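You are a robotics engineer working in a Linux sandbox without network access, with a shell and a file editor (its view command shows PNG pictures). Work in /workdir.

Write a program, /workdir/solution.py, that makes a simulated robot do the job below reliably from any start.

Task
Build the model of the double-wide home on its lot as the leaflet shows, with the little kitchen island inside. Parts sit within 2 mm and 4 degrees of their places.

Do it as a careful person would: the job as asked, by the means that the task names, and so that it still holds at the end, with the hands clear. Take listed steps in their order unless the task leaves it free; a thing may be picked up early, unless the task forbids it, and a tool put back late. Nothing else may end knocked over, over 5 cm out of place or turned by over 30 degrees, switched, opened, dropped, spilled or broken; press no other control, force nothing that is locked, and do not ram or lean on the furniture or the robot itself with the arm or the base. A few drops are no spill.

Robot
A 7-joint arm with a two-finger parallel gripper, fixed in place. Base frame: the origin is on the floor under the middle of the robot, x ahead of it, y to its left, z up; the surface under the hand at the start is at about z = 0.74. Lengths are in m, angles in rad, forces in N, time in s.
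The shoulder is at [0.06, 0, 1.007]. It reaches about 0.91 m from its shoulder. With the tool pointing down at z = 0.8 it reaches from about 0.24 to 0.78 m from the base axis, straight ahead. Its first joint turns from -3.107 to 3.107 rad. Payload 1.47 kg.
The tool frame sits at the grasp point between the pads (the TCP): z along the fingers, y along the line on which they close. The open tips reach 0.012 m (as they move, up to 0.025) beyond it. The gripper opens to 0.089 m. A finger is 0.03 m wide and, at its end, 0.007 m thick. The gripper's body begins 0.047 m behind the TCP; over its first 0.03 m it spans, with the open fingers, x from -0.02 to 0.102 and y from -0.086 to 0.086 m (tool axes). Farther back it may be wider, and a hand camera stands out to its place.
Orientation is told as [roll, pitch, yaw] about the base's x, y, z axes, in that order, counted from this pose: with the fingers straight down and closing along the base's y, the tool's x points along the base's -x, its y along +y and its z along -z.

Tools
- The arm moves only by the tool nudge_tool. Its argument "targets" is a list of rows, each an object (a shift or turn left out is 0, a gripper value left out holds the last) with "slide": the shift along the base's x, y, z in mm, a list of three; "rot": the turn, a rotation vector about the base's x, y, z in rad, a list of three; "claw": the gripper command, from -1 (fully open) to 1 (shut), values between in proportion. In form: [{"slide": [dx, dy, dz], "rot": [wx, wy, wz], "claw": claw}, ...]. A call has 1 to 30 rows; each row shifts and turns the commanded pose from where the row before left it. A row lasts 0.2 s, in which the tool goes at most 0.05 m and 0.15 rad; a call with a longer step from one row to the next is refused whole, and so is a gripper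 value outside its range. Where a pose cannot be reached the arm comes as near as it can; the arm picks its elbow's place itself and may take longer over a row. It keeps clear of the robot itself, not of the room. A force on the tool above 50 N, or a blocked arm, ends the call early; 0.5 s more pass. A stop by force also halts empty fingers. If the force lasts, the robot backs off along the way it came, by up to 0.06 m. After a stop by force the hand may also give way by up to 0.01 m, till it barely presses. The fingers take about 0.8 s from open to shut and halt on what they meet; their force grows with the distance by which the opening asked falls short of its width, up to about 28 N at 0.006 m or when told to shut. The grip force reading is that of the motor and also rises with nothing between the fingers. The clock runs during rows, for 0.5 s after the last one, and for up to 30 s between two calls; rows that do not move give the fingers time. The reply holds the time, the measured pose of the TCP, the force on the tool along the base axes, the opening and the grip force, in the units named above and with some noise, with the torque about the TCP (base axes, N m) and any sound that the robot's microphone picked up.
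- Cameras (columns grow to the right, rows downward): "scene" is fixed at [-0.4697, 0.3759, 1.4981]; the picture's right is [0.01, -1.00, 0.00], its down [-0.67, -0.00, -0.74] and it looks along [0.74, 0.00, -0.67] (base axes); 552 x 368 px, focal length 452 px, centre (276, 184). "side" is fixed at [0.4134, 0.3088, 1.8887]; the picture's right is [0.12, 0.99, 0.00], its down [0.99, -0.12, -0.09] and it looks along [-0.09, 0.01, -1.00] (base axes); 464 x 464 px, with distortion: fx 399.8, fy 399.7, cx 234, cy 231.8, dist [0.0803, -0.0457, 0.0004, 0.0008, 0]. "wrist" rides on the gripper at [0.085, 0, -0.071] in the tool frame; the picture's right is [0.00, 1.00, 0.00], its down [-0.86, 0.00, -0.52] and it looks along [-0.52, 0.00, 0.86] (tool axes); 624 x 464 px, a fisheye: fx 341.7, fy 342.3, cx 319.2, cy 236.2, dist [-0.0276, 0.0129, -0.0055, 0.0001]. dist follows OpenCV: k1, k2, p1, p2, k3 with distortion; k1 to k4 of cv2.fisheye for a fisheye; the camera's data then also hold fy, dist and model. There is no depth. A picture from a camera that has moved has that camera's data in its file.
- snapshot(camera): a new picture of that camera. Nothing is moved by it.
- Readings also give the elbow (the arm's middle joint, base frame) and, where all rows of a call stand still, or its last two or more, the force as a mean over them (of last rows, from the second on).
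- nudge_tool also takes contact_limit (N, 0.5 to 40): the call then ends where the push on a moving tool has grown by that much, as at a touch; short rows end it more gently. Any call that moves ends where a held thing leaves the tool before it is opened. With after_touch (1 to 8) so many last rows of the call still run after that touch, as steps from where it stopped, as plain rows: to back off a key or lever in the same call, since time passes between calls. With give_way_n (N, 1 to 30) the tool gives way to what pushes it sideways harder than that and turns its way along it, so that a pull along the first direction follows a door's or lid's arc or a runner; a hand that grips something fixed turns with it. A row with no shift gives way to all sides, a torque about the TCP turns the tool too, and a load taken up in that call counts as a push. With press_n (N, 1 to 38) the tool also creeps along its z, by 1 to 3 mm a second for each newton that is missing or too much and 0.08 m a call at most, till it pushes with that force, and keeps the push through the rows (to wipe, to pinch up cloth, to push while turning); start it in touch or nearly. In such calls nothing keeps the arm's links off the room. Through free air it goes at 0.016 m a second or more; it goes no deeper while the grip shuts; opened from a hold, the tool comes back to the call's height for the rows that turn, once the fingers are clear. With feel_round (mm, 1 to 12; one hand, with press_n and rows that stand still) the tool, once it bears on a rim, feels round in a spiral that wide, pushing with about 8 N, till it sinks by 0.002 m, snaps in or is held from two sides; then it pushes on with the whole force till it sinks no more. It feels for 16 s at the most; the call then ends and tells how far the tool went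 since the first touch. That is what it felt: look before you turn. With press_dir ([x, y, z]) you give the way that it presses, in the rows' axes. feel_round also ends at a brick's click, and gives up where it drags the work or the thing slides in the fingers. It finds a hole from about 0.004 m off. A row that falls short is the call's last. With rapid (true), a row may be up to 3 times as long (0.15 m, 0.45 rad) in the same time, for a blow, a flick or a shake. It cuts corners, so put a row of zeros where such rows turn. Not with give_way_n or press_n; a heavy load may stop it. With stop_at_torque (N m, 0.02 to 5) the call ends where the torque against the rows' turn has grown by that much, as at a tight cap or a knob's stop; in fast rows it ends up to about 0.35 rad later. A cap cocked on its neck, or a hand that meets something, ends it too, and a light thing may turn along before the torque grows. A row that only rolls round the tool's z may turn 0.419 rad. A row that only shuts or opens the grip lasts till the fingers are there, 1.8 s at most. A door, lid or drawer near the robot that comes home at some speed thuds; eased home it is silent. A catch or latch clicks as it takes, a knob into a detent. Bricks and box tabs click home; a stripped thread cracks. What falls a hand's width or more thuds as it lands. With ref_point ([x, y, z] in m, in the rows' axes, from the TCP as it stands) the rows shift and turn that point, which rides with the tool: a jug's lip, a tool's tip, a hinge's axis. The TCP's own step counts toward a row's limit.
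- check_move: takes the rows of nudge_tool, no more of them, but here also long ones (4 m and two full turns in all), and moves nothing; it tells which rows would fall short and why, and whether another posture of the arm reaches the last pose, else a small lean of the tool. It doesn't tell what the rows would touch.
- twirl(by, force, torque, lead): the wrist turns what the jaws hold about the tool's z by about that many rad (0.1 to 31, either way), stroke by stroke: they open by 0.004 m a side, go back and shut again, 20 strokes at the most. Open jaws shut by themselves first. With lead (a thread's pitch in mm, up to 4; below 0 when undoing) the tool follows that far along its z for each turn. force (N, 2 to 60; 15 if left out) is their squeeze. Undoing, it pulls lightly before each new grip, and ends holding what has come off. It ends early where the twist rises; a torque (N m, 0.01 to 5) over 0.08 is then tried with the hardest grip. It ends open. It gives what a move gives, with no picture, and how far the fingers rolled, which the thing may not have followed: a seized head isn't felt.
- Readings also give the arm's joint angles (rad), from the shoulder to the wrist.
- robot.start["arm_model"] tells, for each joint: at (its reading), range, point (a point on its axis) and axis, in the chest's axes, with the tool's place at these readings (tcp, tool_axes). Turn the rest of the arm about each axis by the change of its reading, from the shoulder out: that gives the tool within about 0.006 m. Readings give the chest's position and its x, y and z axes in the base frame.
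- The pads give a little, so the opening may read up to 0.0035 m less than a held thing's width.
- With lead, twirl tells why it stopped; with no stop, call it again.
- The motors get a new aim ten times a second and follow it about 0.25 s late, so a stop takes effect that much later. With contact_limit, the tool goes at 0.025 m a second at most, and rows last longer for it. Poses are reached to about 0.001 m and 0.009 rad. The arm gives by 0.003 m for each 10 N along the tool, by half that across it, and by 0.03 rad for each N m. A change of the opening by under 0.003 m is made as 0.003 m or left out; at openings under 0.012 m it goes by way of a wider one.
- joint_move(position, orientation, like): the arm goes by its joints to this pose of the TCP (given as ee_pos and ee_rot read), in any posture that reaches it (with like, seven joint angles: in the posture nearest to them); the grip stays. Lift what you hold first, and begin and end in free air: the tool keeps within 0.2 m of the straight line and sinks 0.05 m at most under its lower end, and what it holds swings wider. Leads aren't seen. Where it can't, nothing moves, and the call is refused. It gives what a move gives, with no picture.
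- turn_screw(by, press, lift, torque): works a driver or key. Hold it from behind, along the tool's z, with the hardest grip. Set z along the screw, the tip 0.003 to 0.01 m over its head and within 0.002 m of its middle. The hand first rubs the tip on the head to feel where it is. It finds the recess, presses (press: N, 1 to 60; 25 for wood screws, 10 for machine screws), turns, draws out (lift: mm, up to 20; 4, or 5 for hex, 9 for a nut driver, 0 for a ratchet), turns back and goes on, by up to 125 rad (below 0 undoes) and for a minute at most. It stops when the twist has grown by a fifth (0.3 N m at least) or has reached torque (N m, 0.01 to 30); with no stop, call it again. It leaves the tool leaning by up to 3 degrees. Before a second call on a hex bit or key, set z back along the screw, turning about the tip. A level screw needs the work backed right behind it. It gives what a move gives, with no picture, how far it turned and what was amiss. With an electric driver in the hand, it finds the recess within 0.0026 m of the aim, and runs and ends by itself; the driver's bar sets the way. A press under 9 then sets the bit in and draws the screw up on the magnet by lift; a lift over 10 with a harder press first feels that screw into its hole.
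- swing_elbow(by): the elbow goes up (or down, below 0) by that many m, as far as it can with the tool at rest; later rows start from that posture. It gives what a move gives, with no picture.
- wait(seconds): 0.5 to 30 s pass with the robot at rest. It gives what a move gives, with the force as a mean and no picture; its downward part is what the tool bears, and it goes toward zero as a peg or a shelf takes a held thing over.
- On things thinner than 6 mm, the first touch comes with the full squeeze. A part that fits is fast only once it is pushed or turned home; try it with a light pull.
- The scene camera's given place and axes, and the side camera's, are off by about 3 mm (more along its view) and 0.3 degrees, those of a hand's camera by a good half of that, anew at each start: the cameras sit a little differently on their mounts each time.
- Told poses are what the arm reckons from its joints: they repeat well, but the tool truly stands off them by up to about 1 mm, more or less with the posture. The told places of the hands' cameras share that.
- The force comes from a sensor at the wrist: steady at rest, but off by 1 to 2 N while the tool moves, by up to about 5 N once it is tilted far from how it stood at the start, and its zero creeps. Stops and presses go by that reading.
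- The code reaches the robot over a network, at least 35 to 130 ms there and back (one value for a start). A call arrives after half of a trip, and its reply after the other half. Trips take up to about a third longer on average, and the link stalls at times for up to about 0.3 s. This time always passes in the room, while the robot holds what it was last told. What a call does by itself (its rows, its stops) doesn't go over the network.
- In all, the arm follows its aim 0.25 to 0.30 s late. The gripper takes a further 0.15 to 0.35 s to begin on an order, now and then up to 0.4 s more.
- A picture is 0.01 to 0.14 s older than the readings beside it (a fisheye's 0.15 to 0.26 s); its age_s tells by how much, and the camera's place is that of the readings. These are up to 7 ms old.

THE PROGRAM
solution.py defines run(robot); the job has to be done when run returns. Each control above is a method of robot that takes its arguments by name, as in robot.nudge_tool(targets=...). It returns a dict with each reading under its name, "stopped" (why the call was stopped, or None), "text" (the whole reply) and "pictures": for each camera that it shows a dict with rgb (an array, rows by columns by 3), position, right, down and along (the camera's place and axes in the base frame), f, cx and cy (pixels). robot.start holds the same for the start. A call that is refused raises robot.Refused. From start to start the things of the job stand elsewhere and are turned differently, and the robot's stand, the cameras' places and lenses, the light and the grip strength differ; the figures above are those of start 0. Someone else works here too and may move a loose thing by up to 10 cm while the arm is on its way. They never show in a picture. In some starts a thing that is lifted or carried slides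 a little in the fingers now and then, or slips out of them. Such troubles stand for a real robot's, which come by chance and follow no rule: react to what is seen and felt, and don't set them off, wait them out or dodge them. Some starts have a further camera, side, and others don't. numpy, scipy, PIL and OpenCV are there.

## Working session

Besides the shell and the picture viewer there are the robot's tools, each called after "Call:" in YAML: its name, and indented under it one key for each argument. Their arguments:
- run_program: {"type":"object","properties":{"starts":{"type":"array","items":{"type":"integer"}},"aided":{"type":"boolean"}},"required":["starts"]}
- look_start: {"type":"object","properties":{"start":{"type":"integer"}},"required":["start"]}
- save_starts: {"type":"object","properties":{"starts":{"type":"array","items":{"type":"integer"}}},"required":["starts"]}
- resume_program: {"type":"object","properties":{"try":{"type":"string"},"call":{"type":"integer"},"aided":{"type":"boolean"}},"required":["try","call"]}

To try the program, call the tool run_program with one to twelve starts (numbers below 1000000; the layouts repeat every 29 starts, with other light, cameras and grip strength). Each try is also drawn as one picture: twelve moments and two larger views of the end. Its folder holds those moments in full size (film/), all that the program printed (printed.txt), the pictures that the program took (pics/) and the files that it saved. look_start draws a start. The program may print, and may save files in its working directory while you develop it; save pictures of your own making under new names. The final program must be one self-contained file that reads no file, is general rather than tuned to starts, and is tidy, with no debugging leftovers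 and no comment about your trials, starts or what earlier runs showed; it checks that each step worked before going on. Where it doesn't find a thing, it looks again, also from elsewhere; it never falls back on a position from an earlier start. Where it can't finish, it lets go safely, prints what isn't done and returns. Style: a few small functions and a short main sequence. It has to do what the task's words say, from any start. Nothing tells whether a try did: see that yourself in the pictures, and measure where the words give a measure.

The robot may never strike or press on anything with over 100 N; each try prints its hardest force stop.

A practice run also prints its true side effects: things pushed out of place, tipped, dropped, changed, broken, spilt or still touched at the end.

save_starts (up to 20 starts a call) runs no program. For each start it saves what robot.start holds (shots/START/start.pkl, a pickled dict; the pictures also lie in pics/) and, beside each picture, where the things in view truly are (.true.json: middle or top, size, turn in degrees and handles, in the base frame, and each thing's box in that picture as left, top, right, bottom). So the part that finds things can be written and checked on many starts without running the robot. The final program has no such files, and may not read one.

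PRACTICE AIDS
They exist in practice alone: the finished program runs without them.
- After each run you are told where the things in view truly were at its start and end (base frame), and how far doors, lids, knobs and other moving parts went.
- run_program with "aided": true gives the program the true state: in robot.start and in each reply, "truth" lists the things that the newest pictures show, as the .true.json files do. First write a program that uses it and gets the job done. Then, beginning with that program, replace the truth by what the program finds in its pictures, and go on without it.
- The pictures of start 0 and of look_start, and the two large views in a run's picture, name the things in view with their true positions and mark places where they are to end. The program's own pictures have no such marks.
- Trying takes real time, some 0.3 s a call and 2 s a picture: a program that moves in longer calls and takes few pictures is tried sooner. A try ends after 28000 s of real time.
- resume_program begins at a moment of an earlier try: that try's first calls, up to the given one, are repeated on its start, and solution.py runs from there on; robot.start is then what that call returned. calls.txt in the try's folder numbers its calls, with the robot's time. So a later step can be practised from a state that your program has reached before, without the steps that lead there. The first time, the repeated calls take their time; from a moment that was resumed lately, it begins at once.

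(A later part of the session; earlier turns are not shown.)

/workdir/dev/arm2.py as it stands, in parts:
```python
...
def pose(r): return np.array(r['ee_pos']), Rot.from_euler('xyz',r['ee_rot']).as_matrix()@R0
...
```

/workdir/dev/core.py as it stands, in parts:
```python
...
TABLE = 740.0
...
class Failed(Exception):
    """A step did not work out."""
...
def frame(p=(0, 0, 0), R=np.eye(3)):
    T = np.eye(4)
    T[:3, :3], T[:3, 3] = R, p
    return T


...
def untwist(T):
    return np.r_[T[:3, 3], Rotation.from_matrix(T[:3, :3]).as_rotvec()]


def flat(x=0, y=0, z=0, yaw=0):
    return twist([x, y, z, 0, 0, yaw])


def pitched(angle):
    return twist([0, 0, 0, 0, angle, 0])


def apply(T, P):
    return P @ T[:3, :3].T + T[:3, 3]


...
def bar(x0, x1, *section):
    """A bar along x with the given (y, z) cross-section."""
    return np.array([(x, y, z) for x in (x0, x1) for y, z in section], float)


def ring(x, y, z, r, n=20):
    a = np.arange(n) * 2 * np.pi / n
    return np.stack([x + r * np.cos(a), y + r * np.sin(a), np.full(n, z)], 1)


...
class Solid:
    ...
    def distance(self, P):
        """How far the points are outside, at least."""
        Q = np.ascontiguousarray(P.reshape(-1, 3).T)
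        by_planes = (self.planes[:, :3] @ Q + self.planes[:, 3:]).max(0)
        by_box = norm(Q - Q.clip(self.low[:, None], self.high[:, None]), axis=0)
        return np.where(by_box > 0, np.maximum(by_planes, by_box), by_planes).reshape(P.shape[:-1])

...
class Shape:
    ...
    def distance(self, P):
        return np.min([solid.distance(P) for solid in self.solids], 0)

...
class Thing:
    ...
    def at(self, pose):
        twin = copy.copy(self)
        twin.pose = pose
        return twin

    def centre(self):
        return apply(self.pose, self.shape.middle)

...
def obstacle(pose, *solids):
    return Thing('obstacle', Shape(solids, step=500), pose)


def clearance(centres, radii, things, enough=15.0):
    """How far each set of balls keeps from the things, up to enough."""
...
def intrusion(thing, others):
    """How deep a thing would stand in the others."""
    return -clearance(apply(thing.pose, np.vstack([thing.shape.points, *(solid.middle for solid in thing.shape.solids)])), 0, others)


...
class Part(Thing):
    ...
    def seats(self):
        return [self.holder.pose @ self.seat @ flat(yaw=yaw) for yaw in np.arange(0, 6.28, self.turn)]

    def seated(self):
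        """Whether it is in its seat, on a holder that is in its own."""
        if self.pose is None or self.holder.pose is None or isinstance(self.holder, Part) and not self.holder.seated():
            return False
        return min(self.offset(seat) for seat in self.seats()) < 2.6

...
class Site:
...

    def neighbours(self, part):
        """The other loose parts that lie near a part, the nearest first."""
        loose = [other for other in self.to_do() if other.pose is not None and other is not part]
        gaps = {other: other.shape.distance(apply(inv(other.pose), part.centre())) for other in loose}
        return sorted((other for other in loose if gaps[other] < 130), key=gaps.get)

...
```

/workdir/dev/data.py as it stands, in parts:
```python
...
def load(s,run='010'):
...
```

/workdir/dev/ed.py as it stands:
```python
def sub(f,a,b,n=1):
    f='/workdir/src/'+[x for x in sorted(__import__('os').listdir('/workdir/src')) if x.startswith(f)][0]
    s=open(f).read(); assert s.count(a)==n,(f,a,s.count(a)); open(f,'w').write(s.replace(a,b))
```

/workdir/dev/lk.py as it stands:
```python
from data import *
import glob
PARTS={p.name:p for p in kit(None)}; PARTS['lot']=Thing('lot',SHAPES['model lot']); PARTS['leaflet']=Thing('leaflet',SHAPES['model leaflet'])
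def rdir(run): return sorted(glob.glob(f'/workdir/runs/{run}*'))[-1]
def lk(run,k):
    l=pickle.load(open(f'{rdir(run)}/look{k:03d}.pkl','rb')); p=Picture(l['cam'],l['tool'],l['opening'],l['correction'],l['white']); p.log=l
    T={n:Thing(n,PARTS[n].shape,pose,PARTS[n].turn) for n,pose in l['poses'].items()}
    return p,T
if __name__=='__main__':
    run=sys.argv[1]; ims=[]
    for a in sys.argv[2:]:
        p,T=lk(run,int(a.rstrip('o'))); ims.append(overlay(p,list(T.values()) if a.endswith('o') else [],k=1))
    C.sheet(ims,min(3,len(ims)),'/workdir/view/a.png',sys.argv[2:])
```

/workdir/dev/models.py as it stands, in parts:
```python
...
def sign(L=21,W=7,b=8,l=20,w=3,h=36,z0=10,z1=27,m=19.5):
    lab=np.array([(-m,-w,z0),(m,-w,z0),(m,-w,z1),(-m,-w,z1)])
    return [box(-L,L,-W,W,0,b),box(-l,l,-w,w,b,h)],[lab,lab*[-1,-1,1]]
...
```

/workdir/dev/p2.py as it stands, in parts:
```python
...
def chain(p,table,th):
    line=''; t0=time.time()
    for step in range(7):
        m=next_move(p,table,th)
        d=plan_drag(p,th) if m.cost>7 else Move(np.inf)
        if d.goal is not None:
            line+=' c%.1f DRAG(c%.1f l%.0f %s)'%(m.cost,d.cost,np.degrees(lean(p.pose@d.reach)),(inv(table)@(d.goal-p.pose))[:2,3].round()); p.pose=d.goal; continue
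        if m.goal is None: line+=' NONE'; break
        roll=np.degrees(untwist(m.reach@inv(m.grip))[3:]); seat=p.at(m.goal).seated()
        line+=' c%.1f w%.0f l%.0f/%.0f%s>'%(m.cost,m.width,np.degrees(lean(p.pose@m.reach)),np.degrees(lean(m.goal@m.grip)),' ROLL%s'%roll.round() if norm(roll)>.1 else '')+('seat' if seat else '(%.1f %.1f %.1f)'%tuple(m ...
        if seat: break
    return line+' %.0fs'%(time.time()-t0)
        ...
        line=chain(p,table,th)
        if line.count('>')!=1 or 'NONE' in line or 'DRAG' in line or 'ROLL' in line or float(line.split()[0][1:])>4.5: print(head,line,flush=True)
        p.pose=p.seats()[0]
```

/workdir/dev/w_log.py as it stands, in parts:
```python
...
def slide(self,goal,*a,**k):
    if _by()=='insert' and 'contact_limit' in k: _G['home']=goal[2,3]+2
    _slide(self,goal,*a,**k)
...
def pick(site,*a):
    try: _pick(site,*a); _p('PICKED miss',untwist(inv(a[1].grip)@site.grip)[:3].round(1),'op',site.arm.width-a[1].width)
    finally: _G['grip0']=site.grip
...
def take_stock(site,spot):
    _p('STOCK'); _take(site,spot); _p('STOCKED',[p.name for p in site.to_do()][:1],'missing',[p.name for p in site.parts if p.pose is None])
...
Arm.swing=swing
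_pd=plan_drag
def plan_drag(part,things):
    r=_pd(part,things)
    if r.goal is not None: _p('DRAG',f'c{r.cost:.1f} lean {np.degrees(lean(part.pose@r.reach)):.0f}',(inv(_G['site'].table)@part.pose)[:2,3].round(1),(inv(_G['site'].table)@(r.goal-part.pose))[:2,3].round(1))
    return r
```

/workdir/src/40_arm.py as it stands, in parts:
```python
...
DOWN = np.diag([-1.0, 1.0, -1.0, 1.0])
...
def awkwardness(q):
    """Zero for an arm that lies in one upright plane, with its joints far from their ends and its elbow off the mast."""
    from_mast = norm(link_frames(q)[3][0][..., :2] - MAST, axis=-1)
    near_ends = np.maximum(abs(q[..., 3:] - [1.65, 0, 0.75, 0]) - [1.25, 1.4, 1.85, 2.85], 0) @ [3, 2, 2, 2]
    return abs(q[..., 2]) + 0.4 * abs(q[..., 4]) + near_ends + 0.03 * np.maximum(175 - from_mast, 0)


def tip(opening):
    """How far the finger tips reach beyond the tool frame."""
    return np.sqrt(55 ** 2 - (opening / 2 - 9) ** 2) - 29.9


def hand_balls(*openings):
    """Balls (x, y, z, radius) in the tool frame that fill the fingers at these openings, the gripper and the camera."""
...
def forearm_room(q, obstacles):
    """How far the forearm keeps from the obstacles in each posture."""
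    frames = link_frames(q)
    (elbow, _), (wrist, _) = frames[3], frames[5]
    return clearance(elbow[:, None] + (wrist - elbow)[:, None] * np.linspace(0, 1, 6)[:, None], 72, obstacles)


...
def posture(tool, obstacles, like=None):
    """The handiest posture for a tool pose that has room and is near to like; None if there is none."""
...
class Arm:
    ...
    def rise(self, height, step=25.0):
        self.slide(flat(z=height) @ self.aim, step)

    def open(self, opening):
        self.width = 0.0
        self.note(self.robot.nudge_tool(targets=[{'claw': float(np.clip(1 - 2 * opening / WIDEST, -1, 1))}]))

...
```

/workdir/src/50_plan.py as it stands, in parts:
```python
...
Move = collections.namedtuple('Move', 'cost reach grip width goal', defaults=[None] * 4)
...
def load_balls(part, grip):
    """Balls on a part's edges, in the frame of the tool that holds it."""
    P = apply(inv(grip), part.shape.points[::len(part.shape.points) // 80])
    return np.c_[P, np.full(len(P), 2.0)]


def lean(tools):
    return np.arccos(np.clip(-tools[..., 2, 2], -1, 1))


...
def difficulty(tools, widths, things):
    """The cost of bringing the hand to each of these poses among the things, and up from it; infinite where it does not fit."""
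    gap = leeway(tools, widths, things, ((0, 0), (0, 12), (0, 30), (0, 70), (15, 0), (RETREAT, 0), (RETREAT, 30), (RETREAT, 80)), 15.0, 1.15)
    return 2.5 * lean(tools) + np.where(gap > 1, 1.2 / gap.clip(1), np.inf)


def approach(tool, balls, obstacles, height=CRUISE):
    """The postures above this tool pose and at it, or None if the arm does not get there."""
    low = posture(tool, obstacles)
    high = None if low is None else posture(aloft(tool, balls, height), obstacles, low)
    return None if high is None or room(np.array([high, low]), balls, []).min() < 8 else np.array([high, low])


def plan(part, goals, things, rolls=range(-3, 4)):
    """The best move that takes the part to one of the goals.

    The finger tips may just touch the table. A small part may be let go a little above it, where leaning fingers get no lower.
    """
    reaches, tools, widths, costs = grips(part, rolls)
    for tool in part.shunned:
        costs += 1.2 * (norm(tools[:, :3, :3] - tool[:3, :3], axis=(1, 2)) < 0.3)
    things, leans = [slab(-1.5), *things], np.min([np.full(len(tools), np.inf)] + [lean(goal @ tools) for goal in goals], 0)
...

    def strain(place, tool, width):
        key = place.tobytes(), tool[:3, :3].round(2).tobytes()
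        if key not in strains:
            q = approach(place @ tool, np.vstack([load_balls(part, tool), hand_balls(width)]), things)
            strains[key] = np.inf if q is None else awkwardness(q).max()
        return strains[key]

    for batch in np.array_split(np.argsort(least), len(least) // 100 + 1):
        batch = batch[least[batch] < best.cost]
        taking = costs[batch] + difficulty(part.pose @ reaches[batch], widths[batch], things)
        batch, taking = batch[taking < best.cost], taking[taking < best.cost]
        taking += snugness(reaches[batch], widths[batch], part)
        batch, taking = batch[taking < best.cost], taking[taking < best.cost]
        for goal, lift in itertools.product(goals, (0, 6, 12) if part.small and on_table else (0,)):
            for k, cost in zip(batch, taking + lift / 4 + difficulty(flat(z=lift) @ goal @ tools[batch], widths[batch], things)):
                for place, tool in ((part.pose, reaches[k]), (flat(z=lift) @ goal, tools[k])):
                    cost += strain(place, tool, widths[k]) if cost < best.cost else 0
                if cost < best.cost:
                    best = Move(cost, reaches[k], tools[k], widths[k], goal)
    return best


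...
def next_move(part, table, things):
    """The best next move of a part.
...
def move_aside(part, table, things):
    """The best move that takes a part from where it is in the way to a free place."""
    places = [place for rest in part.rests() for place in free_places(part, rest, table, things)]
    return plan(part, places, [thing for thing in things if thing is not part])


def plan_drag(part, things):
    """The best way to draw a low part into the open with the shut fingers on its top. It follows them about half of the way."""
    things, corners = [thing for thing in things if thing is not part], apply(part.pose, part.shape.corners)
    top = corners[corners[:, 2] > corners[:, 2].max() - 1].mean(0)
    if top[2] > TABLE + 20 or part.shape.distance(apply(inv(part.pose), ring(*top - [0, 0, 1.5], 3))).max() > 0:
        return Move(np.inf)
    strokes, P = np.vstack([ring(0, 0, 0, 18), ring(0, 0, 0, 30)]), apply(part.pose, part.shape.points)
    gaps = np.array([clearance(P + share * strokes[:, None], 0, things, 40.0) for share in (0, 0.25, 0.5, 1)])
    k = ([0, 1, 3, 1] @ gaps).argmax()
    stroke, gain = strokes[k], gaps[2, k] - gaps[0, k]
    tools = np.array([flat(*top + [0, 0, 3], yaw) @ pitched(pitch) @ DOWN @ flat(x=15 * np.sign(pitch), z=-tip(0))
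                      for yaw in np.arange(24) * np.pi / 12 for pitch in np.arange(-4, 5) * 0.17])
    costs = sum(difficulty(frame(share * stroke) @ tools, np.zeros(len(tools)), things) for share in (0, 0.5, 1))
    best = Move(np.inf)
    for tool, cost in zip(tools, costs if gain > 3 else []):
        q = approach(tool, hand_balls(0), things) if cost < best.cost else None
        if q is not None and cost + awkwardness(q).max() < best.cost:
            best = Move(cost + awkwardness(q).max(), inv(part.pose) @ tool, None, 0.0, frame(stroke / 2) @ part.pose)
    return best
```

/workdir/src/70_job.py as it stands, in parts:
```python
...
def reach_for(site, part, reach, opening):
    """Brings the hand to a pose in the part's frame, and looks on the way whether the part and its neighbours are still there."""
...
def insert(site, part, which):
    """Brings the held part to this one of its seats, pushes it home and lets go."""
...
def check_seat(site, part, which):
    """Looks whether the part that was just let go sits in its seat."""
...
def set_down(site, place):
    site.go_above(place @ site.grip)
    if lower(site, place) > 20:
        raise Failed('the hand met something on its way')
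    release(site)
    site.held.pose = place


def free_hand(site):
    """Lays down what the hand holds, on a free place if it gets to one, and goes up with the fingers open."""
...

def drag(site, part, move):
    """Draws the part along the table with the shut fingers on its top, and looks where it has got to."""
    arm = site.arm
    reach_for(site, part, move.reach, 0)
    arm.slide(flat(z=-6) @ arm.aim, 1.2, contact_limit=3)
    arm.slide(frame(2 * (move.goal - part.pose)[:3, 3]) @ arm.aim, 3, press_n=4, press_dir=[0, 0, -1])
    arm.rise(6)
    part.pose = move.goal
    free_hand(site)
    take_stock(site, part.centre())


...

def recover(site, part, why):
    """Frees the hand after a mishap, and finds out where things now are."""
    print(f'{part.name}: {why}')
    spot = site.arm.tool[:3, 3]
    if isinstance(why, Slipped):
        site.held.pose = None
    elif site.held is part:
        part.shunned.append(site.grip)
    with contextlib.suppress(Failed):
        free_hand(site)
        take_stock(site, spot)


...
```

View /workdir/view/a.png

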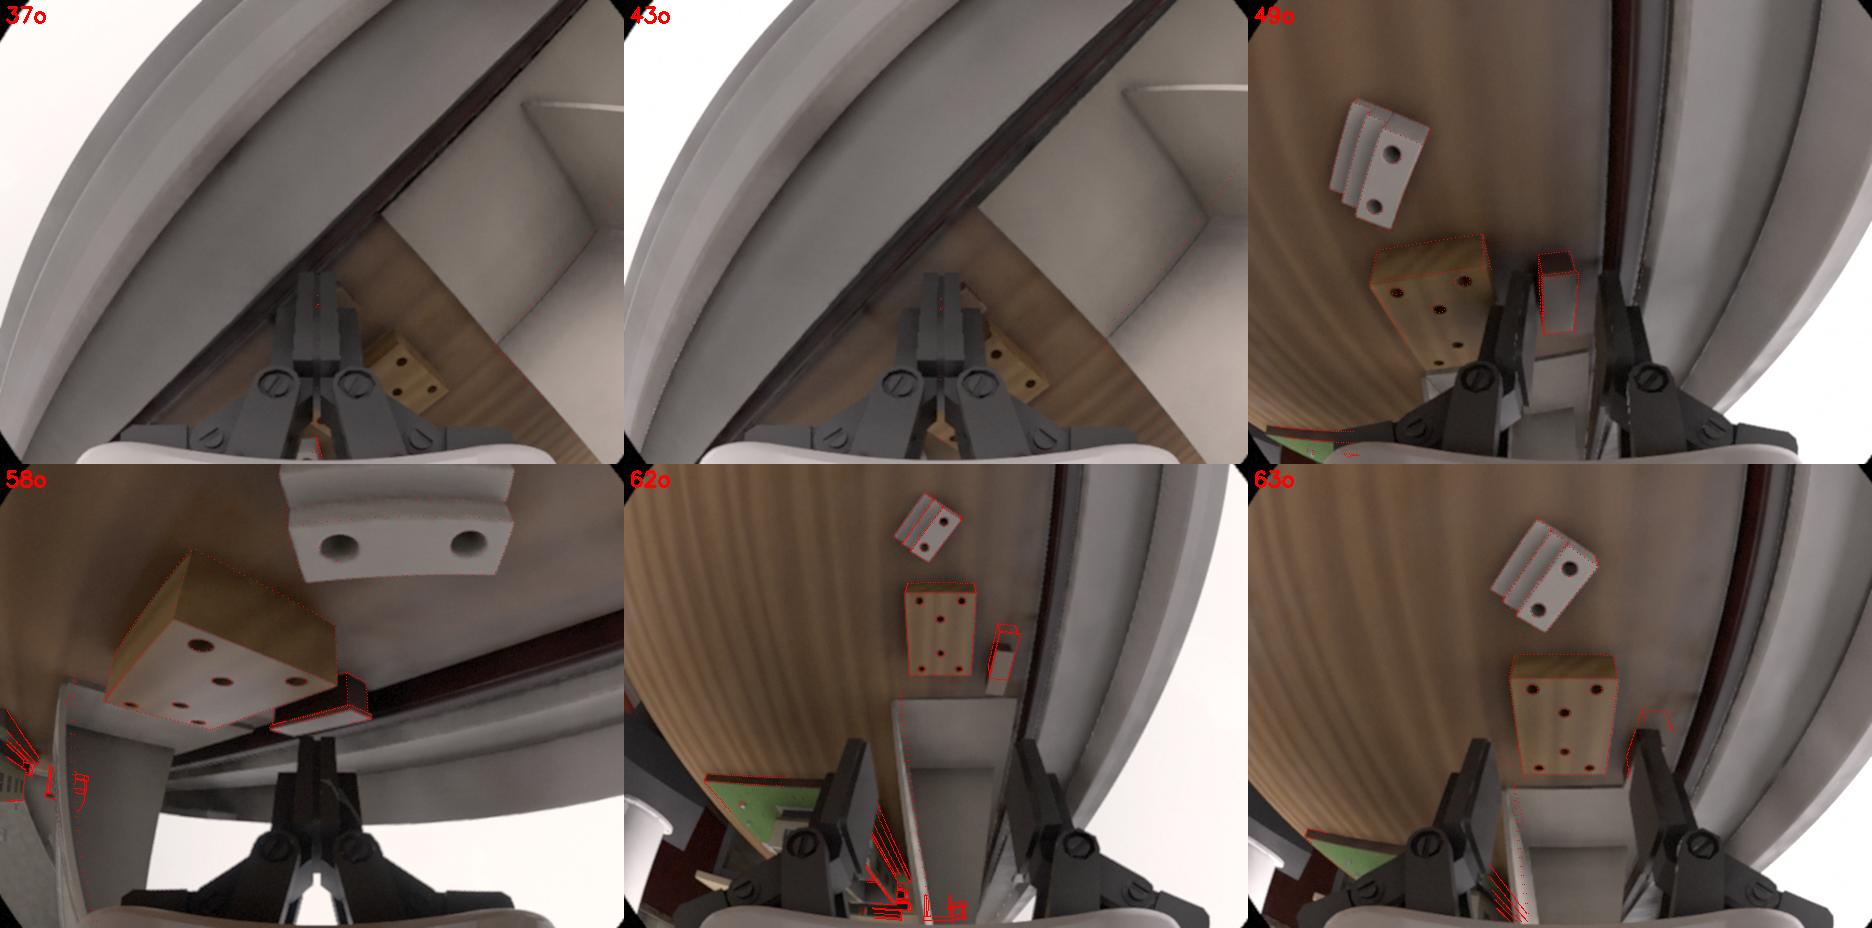

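```bash
cd /workdir/dev; export OMP_NUM_THREADS=1 OPENBLAS_NUM_THREADS=1; python3 - <<'EOF'
from lk import *
L=flat(422,481,740,-np.pi/4); st=obstacle(L,bar(-210,210,(-47,0),(47,0),(3,300),(8,300)))
for k,d in ((37,(7,-14)),(43,(-16,7)),(49,(0,0)),(58,(25,-8)),(72,(-15,5)),(78,(13,-7)),(84,(-14,8)),(95,(14,-6)),(105,(-22,-20))):
    l=pickle.load(open(f'/workdir/runs/028_start167/look{k:03d}.pkl','rb')); B=hand_balls(l['opening'])
    print(k,l['by'],'est leaflet',untwist(inv(L)@l['poses']['leaflet']).round(3)[[0,1,2,5]],'axes x,z',(inv(L)@l['tool'])[:3,0].round(2),(inv(L)@l['tool'])[:3,2].round(2))
    for s in (0,1):
        t=frame(L[:3,:2]@d*s)@l['tool']; g=st.shape.distance(apply(inv(L)@t,B[:,:3]))-B[:,3]; q=posture(t,[],l['q'])
        print('    ',s,'hand gap %.1f'%g.min(),B[g.argmin()],'forearm %.1f'%forearm_room(l['q'][None] if s==0 else q[None],[st])[0])
EOF
ls ../runs/028_start167/film; cat ../runs/028_start167/calls.txt | sed -n '204,208p;326,328p'
```

```text
37 sight est leaflet [-1.26  1.68  0.01  0.  ] axes x,z [0.67 0.67 0.33] [ 0.24  0.23 -0.94]
     0 hand gap 15.2 [ 55.   0. -92.  16.] forearm 1.3
     1 hand gap 7.5 [ 55.   0. -92.  16.] forearm 13.0
43 sight est leaflet [-1.26  1.68  0.01  0.  ] axes x,z [0.68 0.66 0.33] [ 0.24  0.23 -0.94]
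     0 hand gap 7.9 [ 55.   0. -92.  16.] forearm 12.1
     1 hand gap 23.9 [ 55.   0. -92.  16.] forearm 5.2
49 sight est leaflet [-1.26  1.68  0.01  0.  ] axes x,z [-0.98  0.06 -0.17] [ 0.18  0.19 -0.97]
     0 hand gap 15.2 [ -44.    0. -108.   28.] forearm 2.8
     1 hand gap 15.2 [ -44.    0. -108.   28.] forearm 3.6
58 sight est leaflet [-1.26  1.68  0.01  0.  ] axes x,z [-0.55 -0.55 -0.63] [ 0.44  0.45 -0.78]
     0 hand gap 36.1 [-12.    -3.5   21.36   3.5 ] forearm 15.0
     1 hand gap 11.1 [-12.    -3.5   21.36   3.5 ] forearm 15.0
72 sight est leaflet [-1.26  1.68  0.01  0.  ] axes x,z [-0.62 -0.61 -0.49] [ 0.35  0.34 -0.87]
     0 hand gap 8.8 [-12.    -3.5   21.36   3.5 ] forearm 15.0
     1 hand gap 23.8 [-12.    -3.5   21.36   3.5 ] forearm 15.0
78 sight est leaflet [-1.26  1.68  0.01  0.  ] axes x,z [-0.62 -0.62 -0.49] [ 0.35  0.35 -0.87]
     0 hand gap 23.8 [-12.    -3.5   21.36   3.5 ] forearm 15.0
     1 hand gap 10.8 [-12.    -3.5   21.36   3.5 ] forearm 15.0
84 sight est leaflet [-1.26  1.68  0.01  0.  ] axes x,z [-0.62 -0.62 -0.49] [ 0.35  0.34 -0.87]
     0 hand gap 11.8 [-12.    -3.5   21.36   3.5 ] forearm 15.0
     1 hand gap 25.8 [-12.    -3.5   21.36   3.5 ] forearm 15.0
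95 sight est leaflet [-1.26  1.68  0.01  0.  ] axes x,z [-0.62 -0.62 -0.49] [ 0.35  0.34 -0.87]
     0 hand gap 23.9 [-12.    -3.5   21.36   3.5 ] forearm 15.0
     1 hand gap 9.9 [-12.    -3.5   21.36   3.5 ] forearm 15.0
105 sight est leaflet [-1.26  1.68  0.01  0.  ] axes x,z [-0.62 -0.62 -0.49] [ 0.35  0.34 -0.87]
     0 hand gap 9.2 [-12.    -3.5   21.36   3.5 ] forearm 15.0
     1 hand gap 31.2 [-12.    -3.5   21.36   3.5 ] forearm 15.0
00_0s.png
01_38s.png
02_89s.png
03_129s.png
04_181s.png
05_260s.png
06_352s.png
07_526s.png
08_776s.png
09_1036s.png
10_1151s.png
11_1285s.png
204 353.4 s snapshot
205 355.0 s nudge_tool
206 356.7 s nudge_tool
207 357.5 s nudge_tool
208 358.9 s nudge_tool
326 582.8 s nudge_tool
327 585.6 s nudge_tool
328 586.5 s nudge_tool
```

```bash
cd /workdir/dev; export OMP_NUM_THREADS=1 OPENBLAS_NUM_THREADS=1; python3 - <<'EOF'
from ed import sub
s=open('../src/50_plan.py').read()
a=s.index('def plan_drag')
s=s[:a]+'''def plan_drag(part, things):
    """The best way to draw a low part into the open with the shut fingers on its top. It may follow only half of the way."""
    things, corners = [thing for thing in things if thing is not part], apply(part.pose, part.shape.corners)
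    top, best = corners[corners[:, 2] > corners[:, 2].max() - 1].mean(0), Move(np.inf)
    strokes, P = ring(0, 0, 0, 30, 24), apply(part.pose, part.shape.points)
    gaps = np.array([clearance(P + share * strokes[:, None], 0, things, 40.0) for share in (0, 0.25, 0.5, 1)])
    k = gaps.sum(0).argmax()
    has_flat_top = part.shape.distance(apply(inv(part.pose), ring(*top - [0, 0, 1.5], 3))).max() < 0
    if top[2] > TABLE + 20 or not has_flat_top or gaps[2:, k].min() < gaps[0, k] + 5:
        return best
    tools = np.array([flat(*top + [0, 0, 3], yaw) @ pitched(pitch) @ DOWN @ flat(x=15 * np.sign(pitch), z=-tip(0))
                      for yaw in np.arange(24) * np.pi / 12 for pitch in np.arange(-4, 5) * 0.17])
    costs = sum(difficulty(frame(share * strokes[k]) @ tools, np.zeros(len(tools)), things) for share in (0, 0.5, 1))
    for tool, cost in zip(tools, costs):
        for shift in (np.eye(4), frame(strokes[k])):
            cost += strain(shift @ tool, hand_balls(0), things) if cost < best.cost else 0
        if cost < best.cost:
            best = Move(cost, inv(part.pose) @ tool, goal=frame(strokes[k]) @ part.pose)
    return best
'''
open('../src/50_plan.py','w').write(s)
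sub('50', '''def plan(part, goals''', '''def strain(tool, balls, obstacles):
    """The cost of the arm's postures above this tool pose and at it; infinite if it does not get there."""
    q = approach(tool, balls, obstacles)
    return np.inf if q is None else awkwardness(q).max() + (15 - forearm_room(q, obstacles).min()) / 10


def plan(part, goals''')
sub('50', '''    def strain(place, tool, width):
        key = place.tobytes(), tool[:3, :3].round(2).tobytes()
        if key not in strains:
            q = approach(place @ tool, np.vstack([load_balls(part, tool), hand_balls(width)]), things)
            strains[key] = np.inf if q is None else awkwardness(q).max()
        return strains[key]
''', '''    def strain_at(place, tool, width):
        key = place.tobytes(), tool[:3, :3].round(2).tobytes()
        if key not in strains:
            strains[key] = strain(place @ tool, np.vstack([load_balls(part, tool), hand_balls(width)]), things)
        return strains[key]
''')
sub('50', 'cost += strain(place, tool, widths[k])', 'cost += strain_at(place, tool, widths[k])')
sub('60', '''    def neighbours(self, part):''', '''    def neighbours(self, part, radius=130):''')
sub('60', '''if gaps[other] < 130)''', '''if gaps[other] < radius)''')
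s=open('../src/70_job.py').read()
a=s.index('def drag('); b=s.index('def recover(')
s=s[:a]+'''def carry(site, part, move):
    """Picks the part up and puts it into its seat, or down on a free place."""
    which = np.argmin([norm(move.goal - seat) for seat in part.seats()])
    pick(site, part, move)
    if part.at(move.goal).seated():
        insert(site, part, which)
        check_seat(site, part, which)
    else:
        set_down(site, move.goal)


def drag(site, part, move):
    """Draws the part along the table with the shut fingers on its top, and looks where it has got to."""
    arm = site.arm
    reach_for(site, part, move.reach, 0)
    arm.slide(flat(z=-7) @ arm.aim, 1.2, contact_limit=3)
    arm.slide(frame((move.goal - part.pose)[:3, 3]) @ arm.aim, 3, press_n=4, press_dir=[0, 0, -1])
    arm.rise(6)
    part.pose = None
    free_hand(site)
    take_stock(site, move.goal[:3, 3])


# ---------------------------------------------------------------- the job

def advance(site, part):
    """Takes the part to its seat, or to a free place from which that will be easier.

    Where it has no good grip, the parts next to it are taken out of its way, and then it is drawn into the open.
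    """
    if part.pose is None:
        raise Failed('it is nowhere to be seen')
    things = site.things() + site.fixtures
    move = next_move(part, site.table, things)
    if move.cost > 7:
        stroke = plan_drag(part, things)
        stuck = move.goal is None and stroke.goal is None
        for neighbour in site.neighbours(part, 130 if stuck else 50):
            aside = move_aside(neighbour, site.table, things)
            if aside.cost < move.cost and (stuck or intrusion(part, [neighbour]) < -1):
                return carry(site, neighbour, aside)
        if stroke.goal is not None:
            return drag(site, part, stroke)
    if move.goal is None:
        raise Failed('there is no way to grip it')
    carry(site, part, move)


'''+s[b:]
open('../src/70_job.py','w').write(s)
s=open('p2.py').read()
a=s.index("        d=plan_drag"); b=s.index("        if m.goal is None: line+=' NONE'")
s=s[:a]+'''        if m.cost>7:
            d=plan_drag(p,th); stuck=m.goal is None and d.goal is None; done=False
            loose=[o for o in th if isinstance(o,Part) and not o.seated()]; gaps={o:o.shape.distance(apply(inv(o.pose),p.centre())) for o in loose}
            for o in sorted((o for o in loose if gaps[o]<(130 if stuck else 50)),key=gaps.get):
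                a=move_aside(o,table,th+[p])
                if a.cost<m.cost: line+=' c%.1f ASIDE(%s c%.1f)'%(m.cost,o.name,a.cost); o.pose=a.goal; done=True; break
            if done: continue
            if d.goal is not None:
                line+=' c%.1f DRAG(c%.1f l%.0f %s)'%(m.cost,d.cost,np.degrees(lean(p.pose@d.reach)),(inv(table)@(d.goal-p.pose))[:2,3].round()); p.pose=(d.goal+p.pose)/2; continue
'''+s[b:]
s=s.replace("'DRAG' in line","'DRAG' in line or 'ASIDE' in line")
open('p2.py','w').write(s)
EOF
python3 build.py w_log.py; time ./par.sh p2.py $(seq 0 28) | cut -c1-190
```

```text
x 0 island at(-421,24,-59) r757  c2.3 w13 l10/10>(0.0 0.0 1.0) c2.0 w36 l0/0>seat 7s
x 3 canopy at(259,9,4) r637  c2.1 w31 l20/20>(0.0 0.0 1.0) c0.8 w55 l0/0>seat 9s
x 3 stairway at(-265,-7,1) r660  c5.9 w24 l20/20>(0.0 0.0 1.0) c2.7 w30 l0/0>seat 4s
x 4 canopy at(271,7,-2) r611  c2.1 w31 l20/20>(0.0 0.0 1.0) c0.8 w55 l0/0>seat 9s
x 4 island at(-440,21,-128) r806  c5.2 w36 l30/30>(0.0 0.0 1.0) c1.9 w36 l0/0>seat 14s
x 5 island at(-240,28,114) r682  c10.0 w36 l40/40 ROLL[-0. -4.  4.]>(0.0 0.0 1.0) c2.0 w36 l0/0>seat 5s
x 6 stairway at(-491,6,1) r739  c2.8 w30 l10/10>(0.0 0.0 1.0) c3.2 w30 l0/0>seat 5s
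x 7 stairway at(-465,-141,113) r645  c4.7 w30 l10/10>seat 0s
x 8 island at(-271,46,-135) r698  c3.6 w13 l20/20>(0.0 0.0 1.0) c1.9 w36 l0/0>seat 7s
x 8 stairway at(-427,-16,-65) r727  c4.0 w30 l20/20>(0.0 0.0 1.0) c2.5 w30 l0/0>seat 6s
x 10 stairway at(-330,27,-161) r669  c2.8 w30 l0/0>(0.0 0.0 1.0) c2.7 w30 l0/0>seat 5s
x 11 stairway at(-414,-12,133) r736  c4.8 w30 l7/0 ROLL[ 0. -7.  0.]>(0.0 0.0 1.0) c3.0 w30 l0/0>seat 8s
x 12 island at(-432,-80,148) r730  c4.9 w36 l20/20>seat 1s
x 12 porch at(-269,-5,30) r689  c2.2 w40 l10/10>(0.0 0.0 1.0) c2.0 w58 l10/10>seat 7s
x 12 stairway at(-352,4,-116) r742  c3.8 w30 l10/10>(0.0 0.0 1.0) c3.6 w30 l0/0>seat 6s
x 13 porch at(-255,-19,0) r595  c2.9 w40 l20/20>(0.0 0.0 1.0) c2.1 w58 l0/0>seat 6s
x 15 porch at(-278,-40,12) r638  c4.6 w58 l30/30>seat 1s
x 17 island at(-415,12,71) r779  c4.7 w36 l20/20>seat 1s
x 17 stairway at(-246,-40,153) r636  c4.0 w30 l20/20>(0.0 0.0 1.0) c2.6 w30 l0/0>seat 5s
x 18 island at(-409,-2,-26) r780  c3.3 w13 l20/20>(0.0 0.0 1.0) c1.8 w36 l0/0>seat 10s
x 18 porch at(-302,10,80) r714  c2.5 w40 l10/10>(0.0 0.0 1.0) c1.9 w58 l0/0>seat 8s
x 18 stairway at(-427,-66,50) r753  c2.8 w30 l10/10>(0.0 0.0 1.0) c2.9 w30 l0/0>seat 5s
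x 19 stairway at(-400,24,47) r651  c4.7 w30 l0/0>seat 0s
x 21 stairway at(-254,-16,131) r622  c3.9 w30 l10/10>(0.0 0.0 1.0) c2.6 w30 l0/0>seat 5s
x 22 island at(-260,35,177) r718  c10.3 ASIDE(porch c3.2) c10.5 w13 l26/20 ROLL[-16.  -0.   6.]>(0.0 0.0 1.0) c2.4 w36 l0/0>seat 12s
x 23 stairway at(-268,3,-177) r517  c5.9 w24 l20/20>(0.0 0.0 1.0) c3.2 w30 l0/0>seat 6s
x 24 island at(-358,44,-78) r740  c2.3 w13 l10/10>(0.0 0.0 1.0) c2.0 w36 l0/0>seat 5s
x 25 porch at(-259,-30,-4) r559  c2.9 w40 l10/10>(0.0 0.0 1.0) c2.1 w58 l0/0>seat 5s
x 26 canopy at(275,15,7) r627  c2.0 w31 l10/10>(0.0 0.0 1.0) c0.9 w55 l0/0>seat 8s
x 26 island at(-335,34,-145) r764  c4.8 w36 l20/20>seat 1s
x 26 stairway at(-389,-10,-19) r762  c5.5 w30 l30/30>(0.0 0.0 1.0) c3.5 w30 l0/0>seat 10s
x 27 canopy at(262,8,100) r693  c5.7 w31 l40/40>(0.0 0.0 1.0) c0.9 w55 l0/0>seat 14s
x 27 island at(-402,-22,-88) r762  c3.4 w13 l20/20>(0.0 0.0 1.0) c1.9 w36 l0/0>seat 8s
x 27 stairway at(-453,-35,170) r782  c5.3 w30 l30/30>(0.0 0.0 1.0) c2.6 w30 l0/0>seat 9s
x 28 island at(-417,-9,-17) r757  c3.4 w13 l20/20>(0.0 0.0 1.0) c1.9 w36 l0/0>seat 8s
x 28 porch at(-262,7,-9) r663  c5.3 w40 l10/10>(0.0 0.0 1.0) c2.0 w58 l0/0>seat 8s
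x 28 stairway at(-351,-7,-96) r711  c1.5 w30 l0/0>(0.0 0.0 1.0) c2.7 w30 l0/0>seat 4s
real	4m15.803s
user	6m38.051s
sys	0m38.713s
```

```bash
cd /workdir; ls; ls dev src; wc -l src/*.py; cat src/50_plan.py
```

```text
dev
pics
runs
shots
solution.py
src
start0
view
dev:
R.pkl
X29.pkl
X30.pkl
X36.pkl
X41.pkl
X43.pkl
X50.pkl
X55.pkl
__pycache__
arm.py
arm2.py
build.py
cam.py
chaos_tail.py
chk.py
core.py
core_old.py
data.py
ed.py
f1.py
f2.py
f3.py
fit2.py
fitdim.py
g1.py
g2.py
g3.py
gr.py
h1.py
h2.py
h3.py
h4.py
h5.py
h6.py
h7.py
he11.npy
kin.py
leaf.py
lk.py
mktruth.py
models.py
moved.py
ov.py
p1.py
p2.py
p3.py
p4.py
p5.py
par.sh
q.py
rect.py
rim.py
rim2.py
rim3.py
s_fine.py
s_survey.py
s_under.py
show.py
src_v1
src_v2
t1.py
t10.py
t11.py
t12.py
t13.py
t14.py
t15.py
t16.py
t17.py
t18.py
t19.py
t2.py
t20.py
t21.py
t22.py
t23.py
t24.py
t25.py
t26.py
t27.py
t28.py
t3.py
t4.py
t5.py
t6.py
t7.py
t8.py
t9.py
tr.py
truth.pkl
tv.sh
v.py
vis.py
w_avg.py
w_chaos.py
w_drag.py
w_log.py
w_tmp.py
x_feel.py
zoom.py

src:
00_head.py
10_geometry.py
20_kit.py
30_vision.py
35_find.py
40_arm.py
50_plan.py
60_site.py
70_job.py
   28 src/00_head.py
  210 src/10_geometry.py
  163 src/20_kit.py
  173 src/30_vision.py
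  208 src/35_find.py
  224 src/40_arm.py
  197 src/50_plan.py
  229 src/60_site.py
  259 src/70_job.py
 1691 total
# ---------------------------------------------------------------- choosing a grip

SPARE = 10.0
CRUISE = 115.0
RETREAT = 30.0
Move = collections.namedtuple('Move', 'cost reach grip width goal', defaults=[None] * 4)


def slab(height):
    """The table with a layer of this height on it."""
    return obstacle(flat(z=TABLE), block(2000, 2000, -100, height))


def placed(tools, balls):
    """The centres of the tool's balls for many poses of it."""
    return tools[:, None, :3, 3] + balls[:, :3] @ np.swapaxes(tools[:, :3, :3], 1, 2)


def aloft(tool, balls, height=CRUISE):
    """The tool raised till all its balls are at this height over the table."""
    return flat(z=max(TABLE + height - (apply(tool, balls[:, :3])[:, 2] - balls[:, 3]).min(), 0)) @ tool


def load_balls(part, grip):
    """Balls on a part's edges, in the frame of the tool that holds it."""
    P = apply(inv(grip), part.shape.points[::len(part.shape.points) // 80])
    return np.c_[P, np.full(len(P), 2.0)]


def lean(tools):
    return np.arccos(np.clip(-tools[..., 2, 2], -1, 1))


def grips(part, rolls):
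    """The ways to hold a part where it lies: tool poses in its frame before and after the fingers close, widths and costs.

    Deep, central grips are best. A hand that is rolled to one side gets to tight places, but tips the part as it closes.
    """
    found = []
    ways = itertools.product((0, np.pi), np.arange(36) * np.pi / 18, (0, -4, 4, -9, 9, -16, 16, -24, 24), range(-2, 17, 2))
    flip, pitch, shift, depth = np.array(list(ways)).T
    for centre, axis, width, extra in part.holds:
        base = Rotation.align_vectors([axis], [[0, 1, 0]])[0]
        tools = twists(np.c_[np.zeros((len(flip), 3)), (base * Rotation.from_euler('zy', np.c_[flip, pitch])).as_rotvec()])
        tools[:, :3, 3] = centre + tools[:, :3, 0] * shift[:, None] + tools[:, :3, 2] * (depth - tip(width))[:, None]
        keep = lean(part.pose @ tools) < 1.1
        tools, pivot = tools[keep], flat(z=tip(width) - 5)
        pad = np.array(list(itertools.product((width / 2 - 1.2, 1.2 - width / 2), range(-12, 13, 4), np.arange(0.5, 24, 2))))
        touching = part.shape.distance(placed(tools, pad[:, [1, 0, 2]] * [1, 1, -1] + [0, 0, tip(width)])) < 0
        area, overlap = (how(np.split(touching * what, 2, 1), 2).min(0) for how, what in ((np.sum, 8), (np.max, pad[:, 2])))
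        cost = abs(shift[keep]) / 12 - np.log(area.clip(25, 250) / 250) / 2 + (18.5 - overlap).clip(0) / 15 + (width < 6) / 2 + extra
        for roll in rolls:
            tilt = roll * min(0.1, 1.8 / width)
            good = (area > 20) & (overlap - abs(tilt) * width / 2 > 2.4) & (abs(roll) * lean(part.pose @ tools) < 1.5)
            reaches = tools[good] @ pivot @ twist([0, 0, 0, tilt, 0, 0]) @ inv(pivot)
            found.append((reaches, tools[good], np.full(good.sum(), width), cost[good] + 2 * bool(roll) + abs(roll) / 3))
    return [np.concatenate(column) for column in zip(*found)]


def leeway(tools, widths, things, steps, enough, bulk=1.0):
    """How far the open hand keeps from the things when it goes back along its fingers and up by each of the steps."""
    gap = np.where(lean(tools) < 1.1, enough, 0)
    for width in set(widths):
        balls = hand_balls(width + SPARE, width + 5)
        for back, up in steps:
            todo = (widths == width) & (gap > 1)
            if todo.any():
                centres = placed(tools[todo] @ flat(z=-back), balls) + [0, 0, up]
                gap[todo] = np.minimum(gap[todo], clearance(centres, balls[:, 3] * bulk, things, enough))
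    return gap


def snugness(tools, widths, part):
    """The cost of how near the open hand comes to the part that it is to hold."""
    gap = leeway(part.pose @ tools, widths, [part], ((0, 0), (15, 0), (RETREAT, 0), (RETREAT, 25), (RETREAT, 70)), 3.0)
    return np.where(gap > 1.2, (2.2 - gap).clip(0), np.inf)


def difficulty(tools, widths, things):
    """The cost of bringing the hand to each of these poses among the things, and up from it; infinite where it does not fit."""
    gap = leeway(tools, widths, things, ((0, 0), (0, 12), (0, 30), (0, 70), (15, 0), (RETREAT, 0), (RETREAT, 30), (RETREAT, 80)), 15.0, 1.15)
    return 2.5 * lean(tools) + np.where(gap > 1, 1.2 / gap.clip(1), np.inf)


def approach(tool, balls, obstacles, height=CRUISE):
    """The postures above this tool pose and at it, or None if the arm does not get there."""
    low = posture(tool, obstacles)
    high = None if low is None else posture(aloft(tool, balls, height), obstacles, low)
    return None if high is None or room(np.array([high, low]), balls, []).min() < 8 else np.array([high, low])


def strain(tool, balls, obstacles):
    """The cost of the arm's postures above this tool pose and at it; infinite if it does not get there."""
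    q = approach(tool, balls, obstacles)
    return np.inf if q is None else awkwardness(q).max() + (15 - forearm_room(q, obstacles).min()) / 10


def plan(part, goals, things, rolls=range(-3, 4)):
    """The best move that takes the part to one of the goals.

    The finger tips may just touch the table. A small part may be let go a little above it, where leaning fingers get no lower.
    """
    reaches, tools, widths, costs = grips(part, rolls)
    for tool in part.shunned:
        costs += 1.2 * (norm(tools[:, :3, :3] - tool[:3, :3], axis=(1, 2)) < 0.3)
    things, leans = [slab(-1.5), *things], np.min([np.full(len(tools), np.inf)] + [lean(goal @ tools) for goal in goals], 0)
    least = np.where(leans < 1.1, costs + 2.5 * (lean(part.pose @ reaches) + leans), np.inf)
    best, strains = Move(np.inf), {}
    on_table = all(apply(goal, part.shape.corners)[:, 2].min() < TABLE + 1 for goal in goals)

    def strain_at(place, tool, width):
        key = place.tobytes(), tool[:3, :3].round(2).tobytes()
        if key not in strains:
            strains[key] = strain(place @ tool, np.vstack([load_balls(part, tool), hand_balls(width)]), things)
        return strains[key]

    for batch in np.array_split(np.argsort(least), len(least) // 100 + 1):
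        batch = batch[least[batch] < best.cost]
        taking = costs[batch] + difficulty(part.pose @ reaches[batch], widths[batch], things)
        batch, taking = batch[taking < best.cost], taking[taking < best.cost]
        taking += snugness(reaches[batch], widths[batch], part)
        batch, taking = batch[taking < best.cost], taking[taking < best.cost]
        for goal, lift in itertools.product(goals, (0, 6, 12) if part.small and on_table else (0,)):
            for k, cost in zip(batch, taking + lift / 4 + difficulty(flat(z=lift) @ goal @ tools[batch], widths[batch], things)):
                for place, tool in ((part.pose, reaches[k]), (flat(z=lift) @ goal, tools[k])):
                    cost += strain_at(place, tool, widths[k]) if cost < best.cost else 0
                if cost < best.cost:
                    best = Move(cost, reaches[k], tools[k], widths[k], goal)
    return best


def free_places(part, rest, table, things):
    """For each of several headings, the pose in which the part would have most room when it rests steadily like this."""
    P, corners = load_balls(part, np.eye(4))[::2], apply(rest, part.shape.corners)
    if ConvexHull(corners[corners[:, 2] < 1.5, :2]).equations[:, 2].max() > -1.5:
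        return []
    spots, places = twists(np.array([(x, y, 0, 0, 0, 0) for x in range(-500, 421, 20) for y in range(-300, -39, 20)])), []
    for yaw in np.arange(8) * np.pi / 4:
        poses = spots @ flat(yaw=yaw) @ rest
        x, y, _ = np.moveaxis(placed(poses, P), -1, 0)
        gaps = np.minimum(clearance(placed(table @ poses, P), 0, things, 70.0), np.min([x + 540, 450 - x, y + 345], (0, 2)))
        remote = abs(norm((table @ poses)[:, :2, 3] - SHOULDER[:2], axis=1) - 480) + 3 * np.maximum(poses[:, 1, 3] + 120, 0)
        best = np.where(gaps > 12, gaps - remote / 10, -np.inf).argmax()
        places += [table @ poses[best]] if gaps[best] > 12 else []
    return places


def stepping_stones(part, places, goals, things, limit=np.inf):
    """Those of the places from which the part gets to one of the goals at about the least cost, and below the limit."""
    costs = [plan(part.at(place), goals, things, [0]).cost for place in places]
    return [place for place, cost in zip(places, costs) if cost < min(limit, min(costs) + 1)]


def next_move(part, table, things):
    """The best next move of a part.

    If no good grip takes it to its seat, it is put down on a free place: upright, or else as few moves from that as can be.
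    """
    things = [thing for thing in things if thing is not part]
    direct = plan(part, part.seats(), things)
    if direct.cost > 5:
        upright, *others = [free_places(part, rest, table, things) for rest in part.rests()]
        goals = stepping_stones(part, upright, part.seats(), things, direct.cost - 1.5)
        for _ in range(4):
            move = plan(part, goals, things)
            if move.cost < np.inf:
                return move
            if direct.cost == np.inf:
                goals = [place for places in others for place in stepping_stones(part, places, goals, things)]
    return direct


def move_aside(part, table, things):
    """The best move that takes a part from where it is in the way to a free place."""
    places = [place for rest in part.rests() for place in free_places(part, rest, table, things)]
    return plan(part, places, [thing for thing in things if thing is not part])


def plan_drag(part, things):
    """The best way to draw a low part into the open with the shut fingers on its top. It may follow only half of the way."""
    things, corners = [thing for thing in things if thing is not part], apply(part.pose, part.shape.corners)
    top, best = corners[corners[:, 2] > corners[:, 2].max() - 1].mean(0), Move(np.inf)
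    strokes, P = ring(0, 0, 0, 30, 24), apply(part.pose, part.shape.points)
    gaps = np.array([clearance(P + share * strokes[:, None], 0, things, 40.0) for share in (0, 0.25, 0.5, 1)])
    k = gaps.sum(0).argmax()
    has_flat_top = part.shape.distance(apply(inv(part.pose), ring(*top - [0, 0, 1.5], 3))).max() < 0
    if top[2] > TABLE + 20 or not has_flat_top or gaps[2:, k].min() < gaps[0, k] + 5:
        return best
    tools = np.array([flat(*top + [0, 0, 3], yaw) @ pitched(pitch) @ DOWN @ flat(x=15 * np.sign(pitch), z=-tip(0))
                      for yaw in np.arange(24) * np.pi / 12 for pitch in np.arange(-4, 5) * 0.17])
    costs = sum(difficulty(frame(share * strokes[k]) @ tools, np.zeros(len(tools)), things) for share in (0, 0.5, 1))
    for tool, cost in zip(tools, costs):
        for shift in (np.eye(4), frame(strokes[k])):
            cost += strain(shift @ tool, hand_balls(0), things) if cost < best.cost else 0
        if cost < best.cost:
            best = Move(cost, inv(part.pose) @ tool, goal=frame(strokes[k]) @ part.pose)
    return best
```

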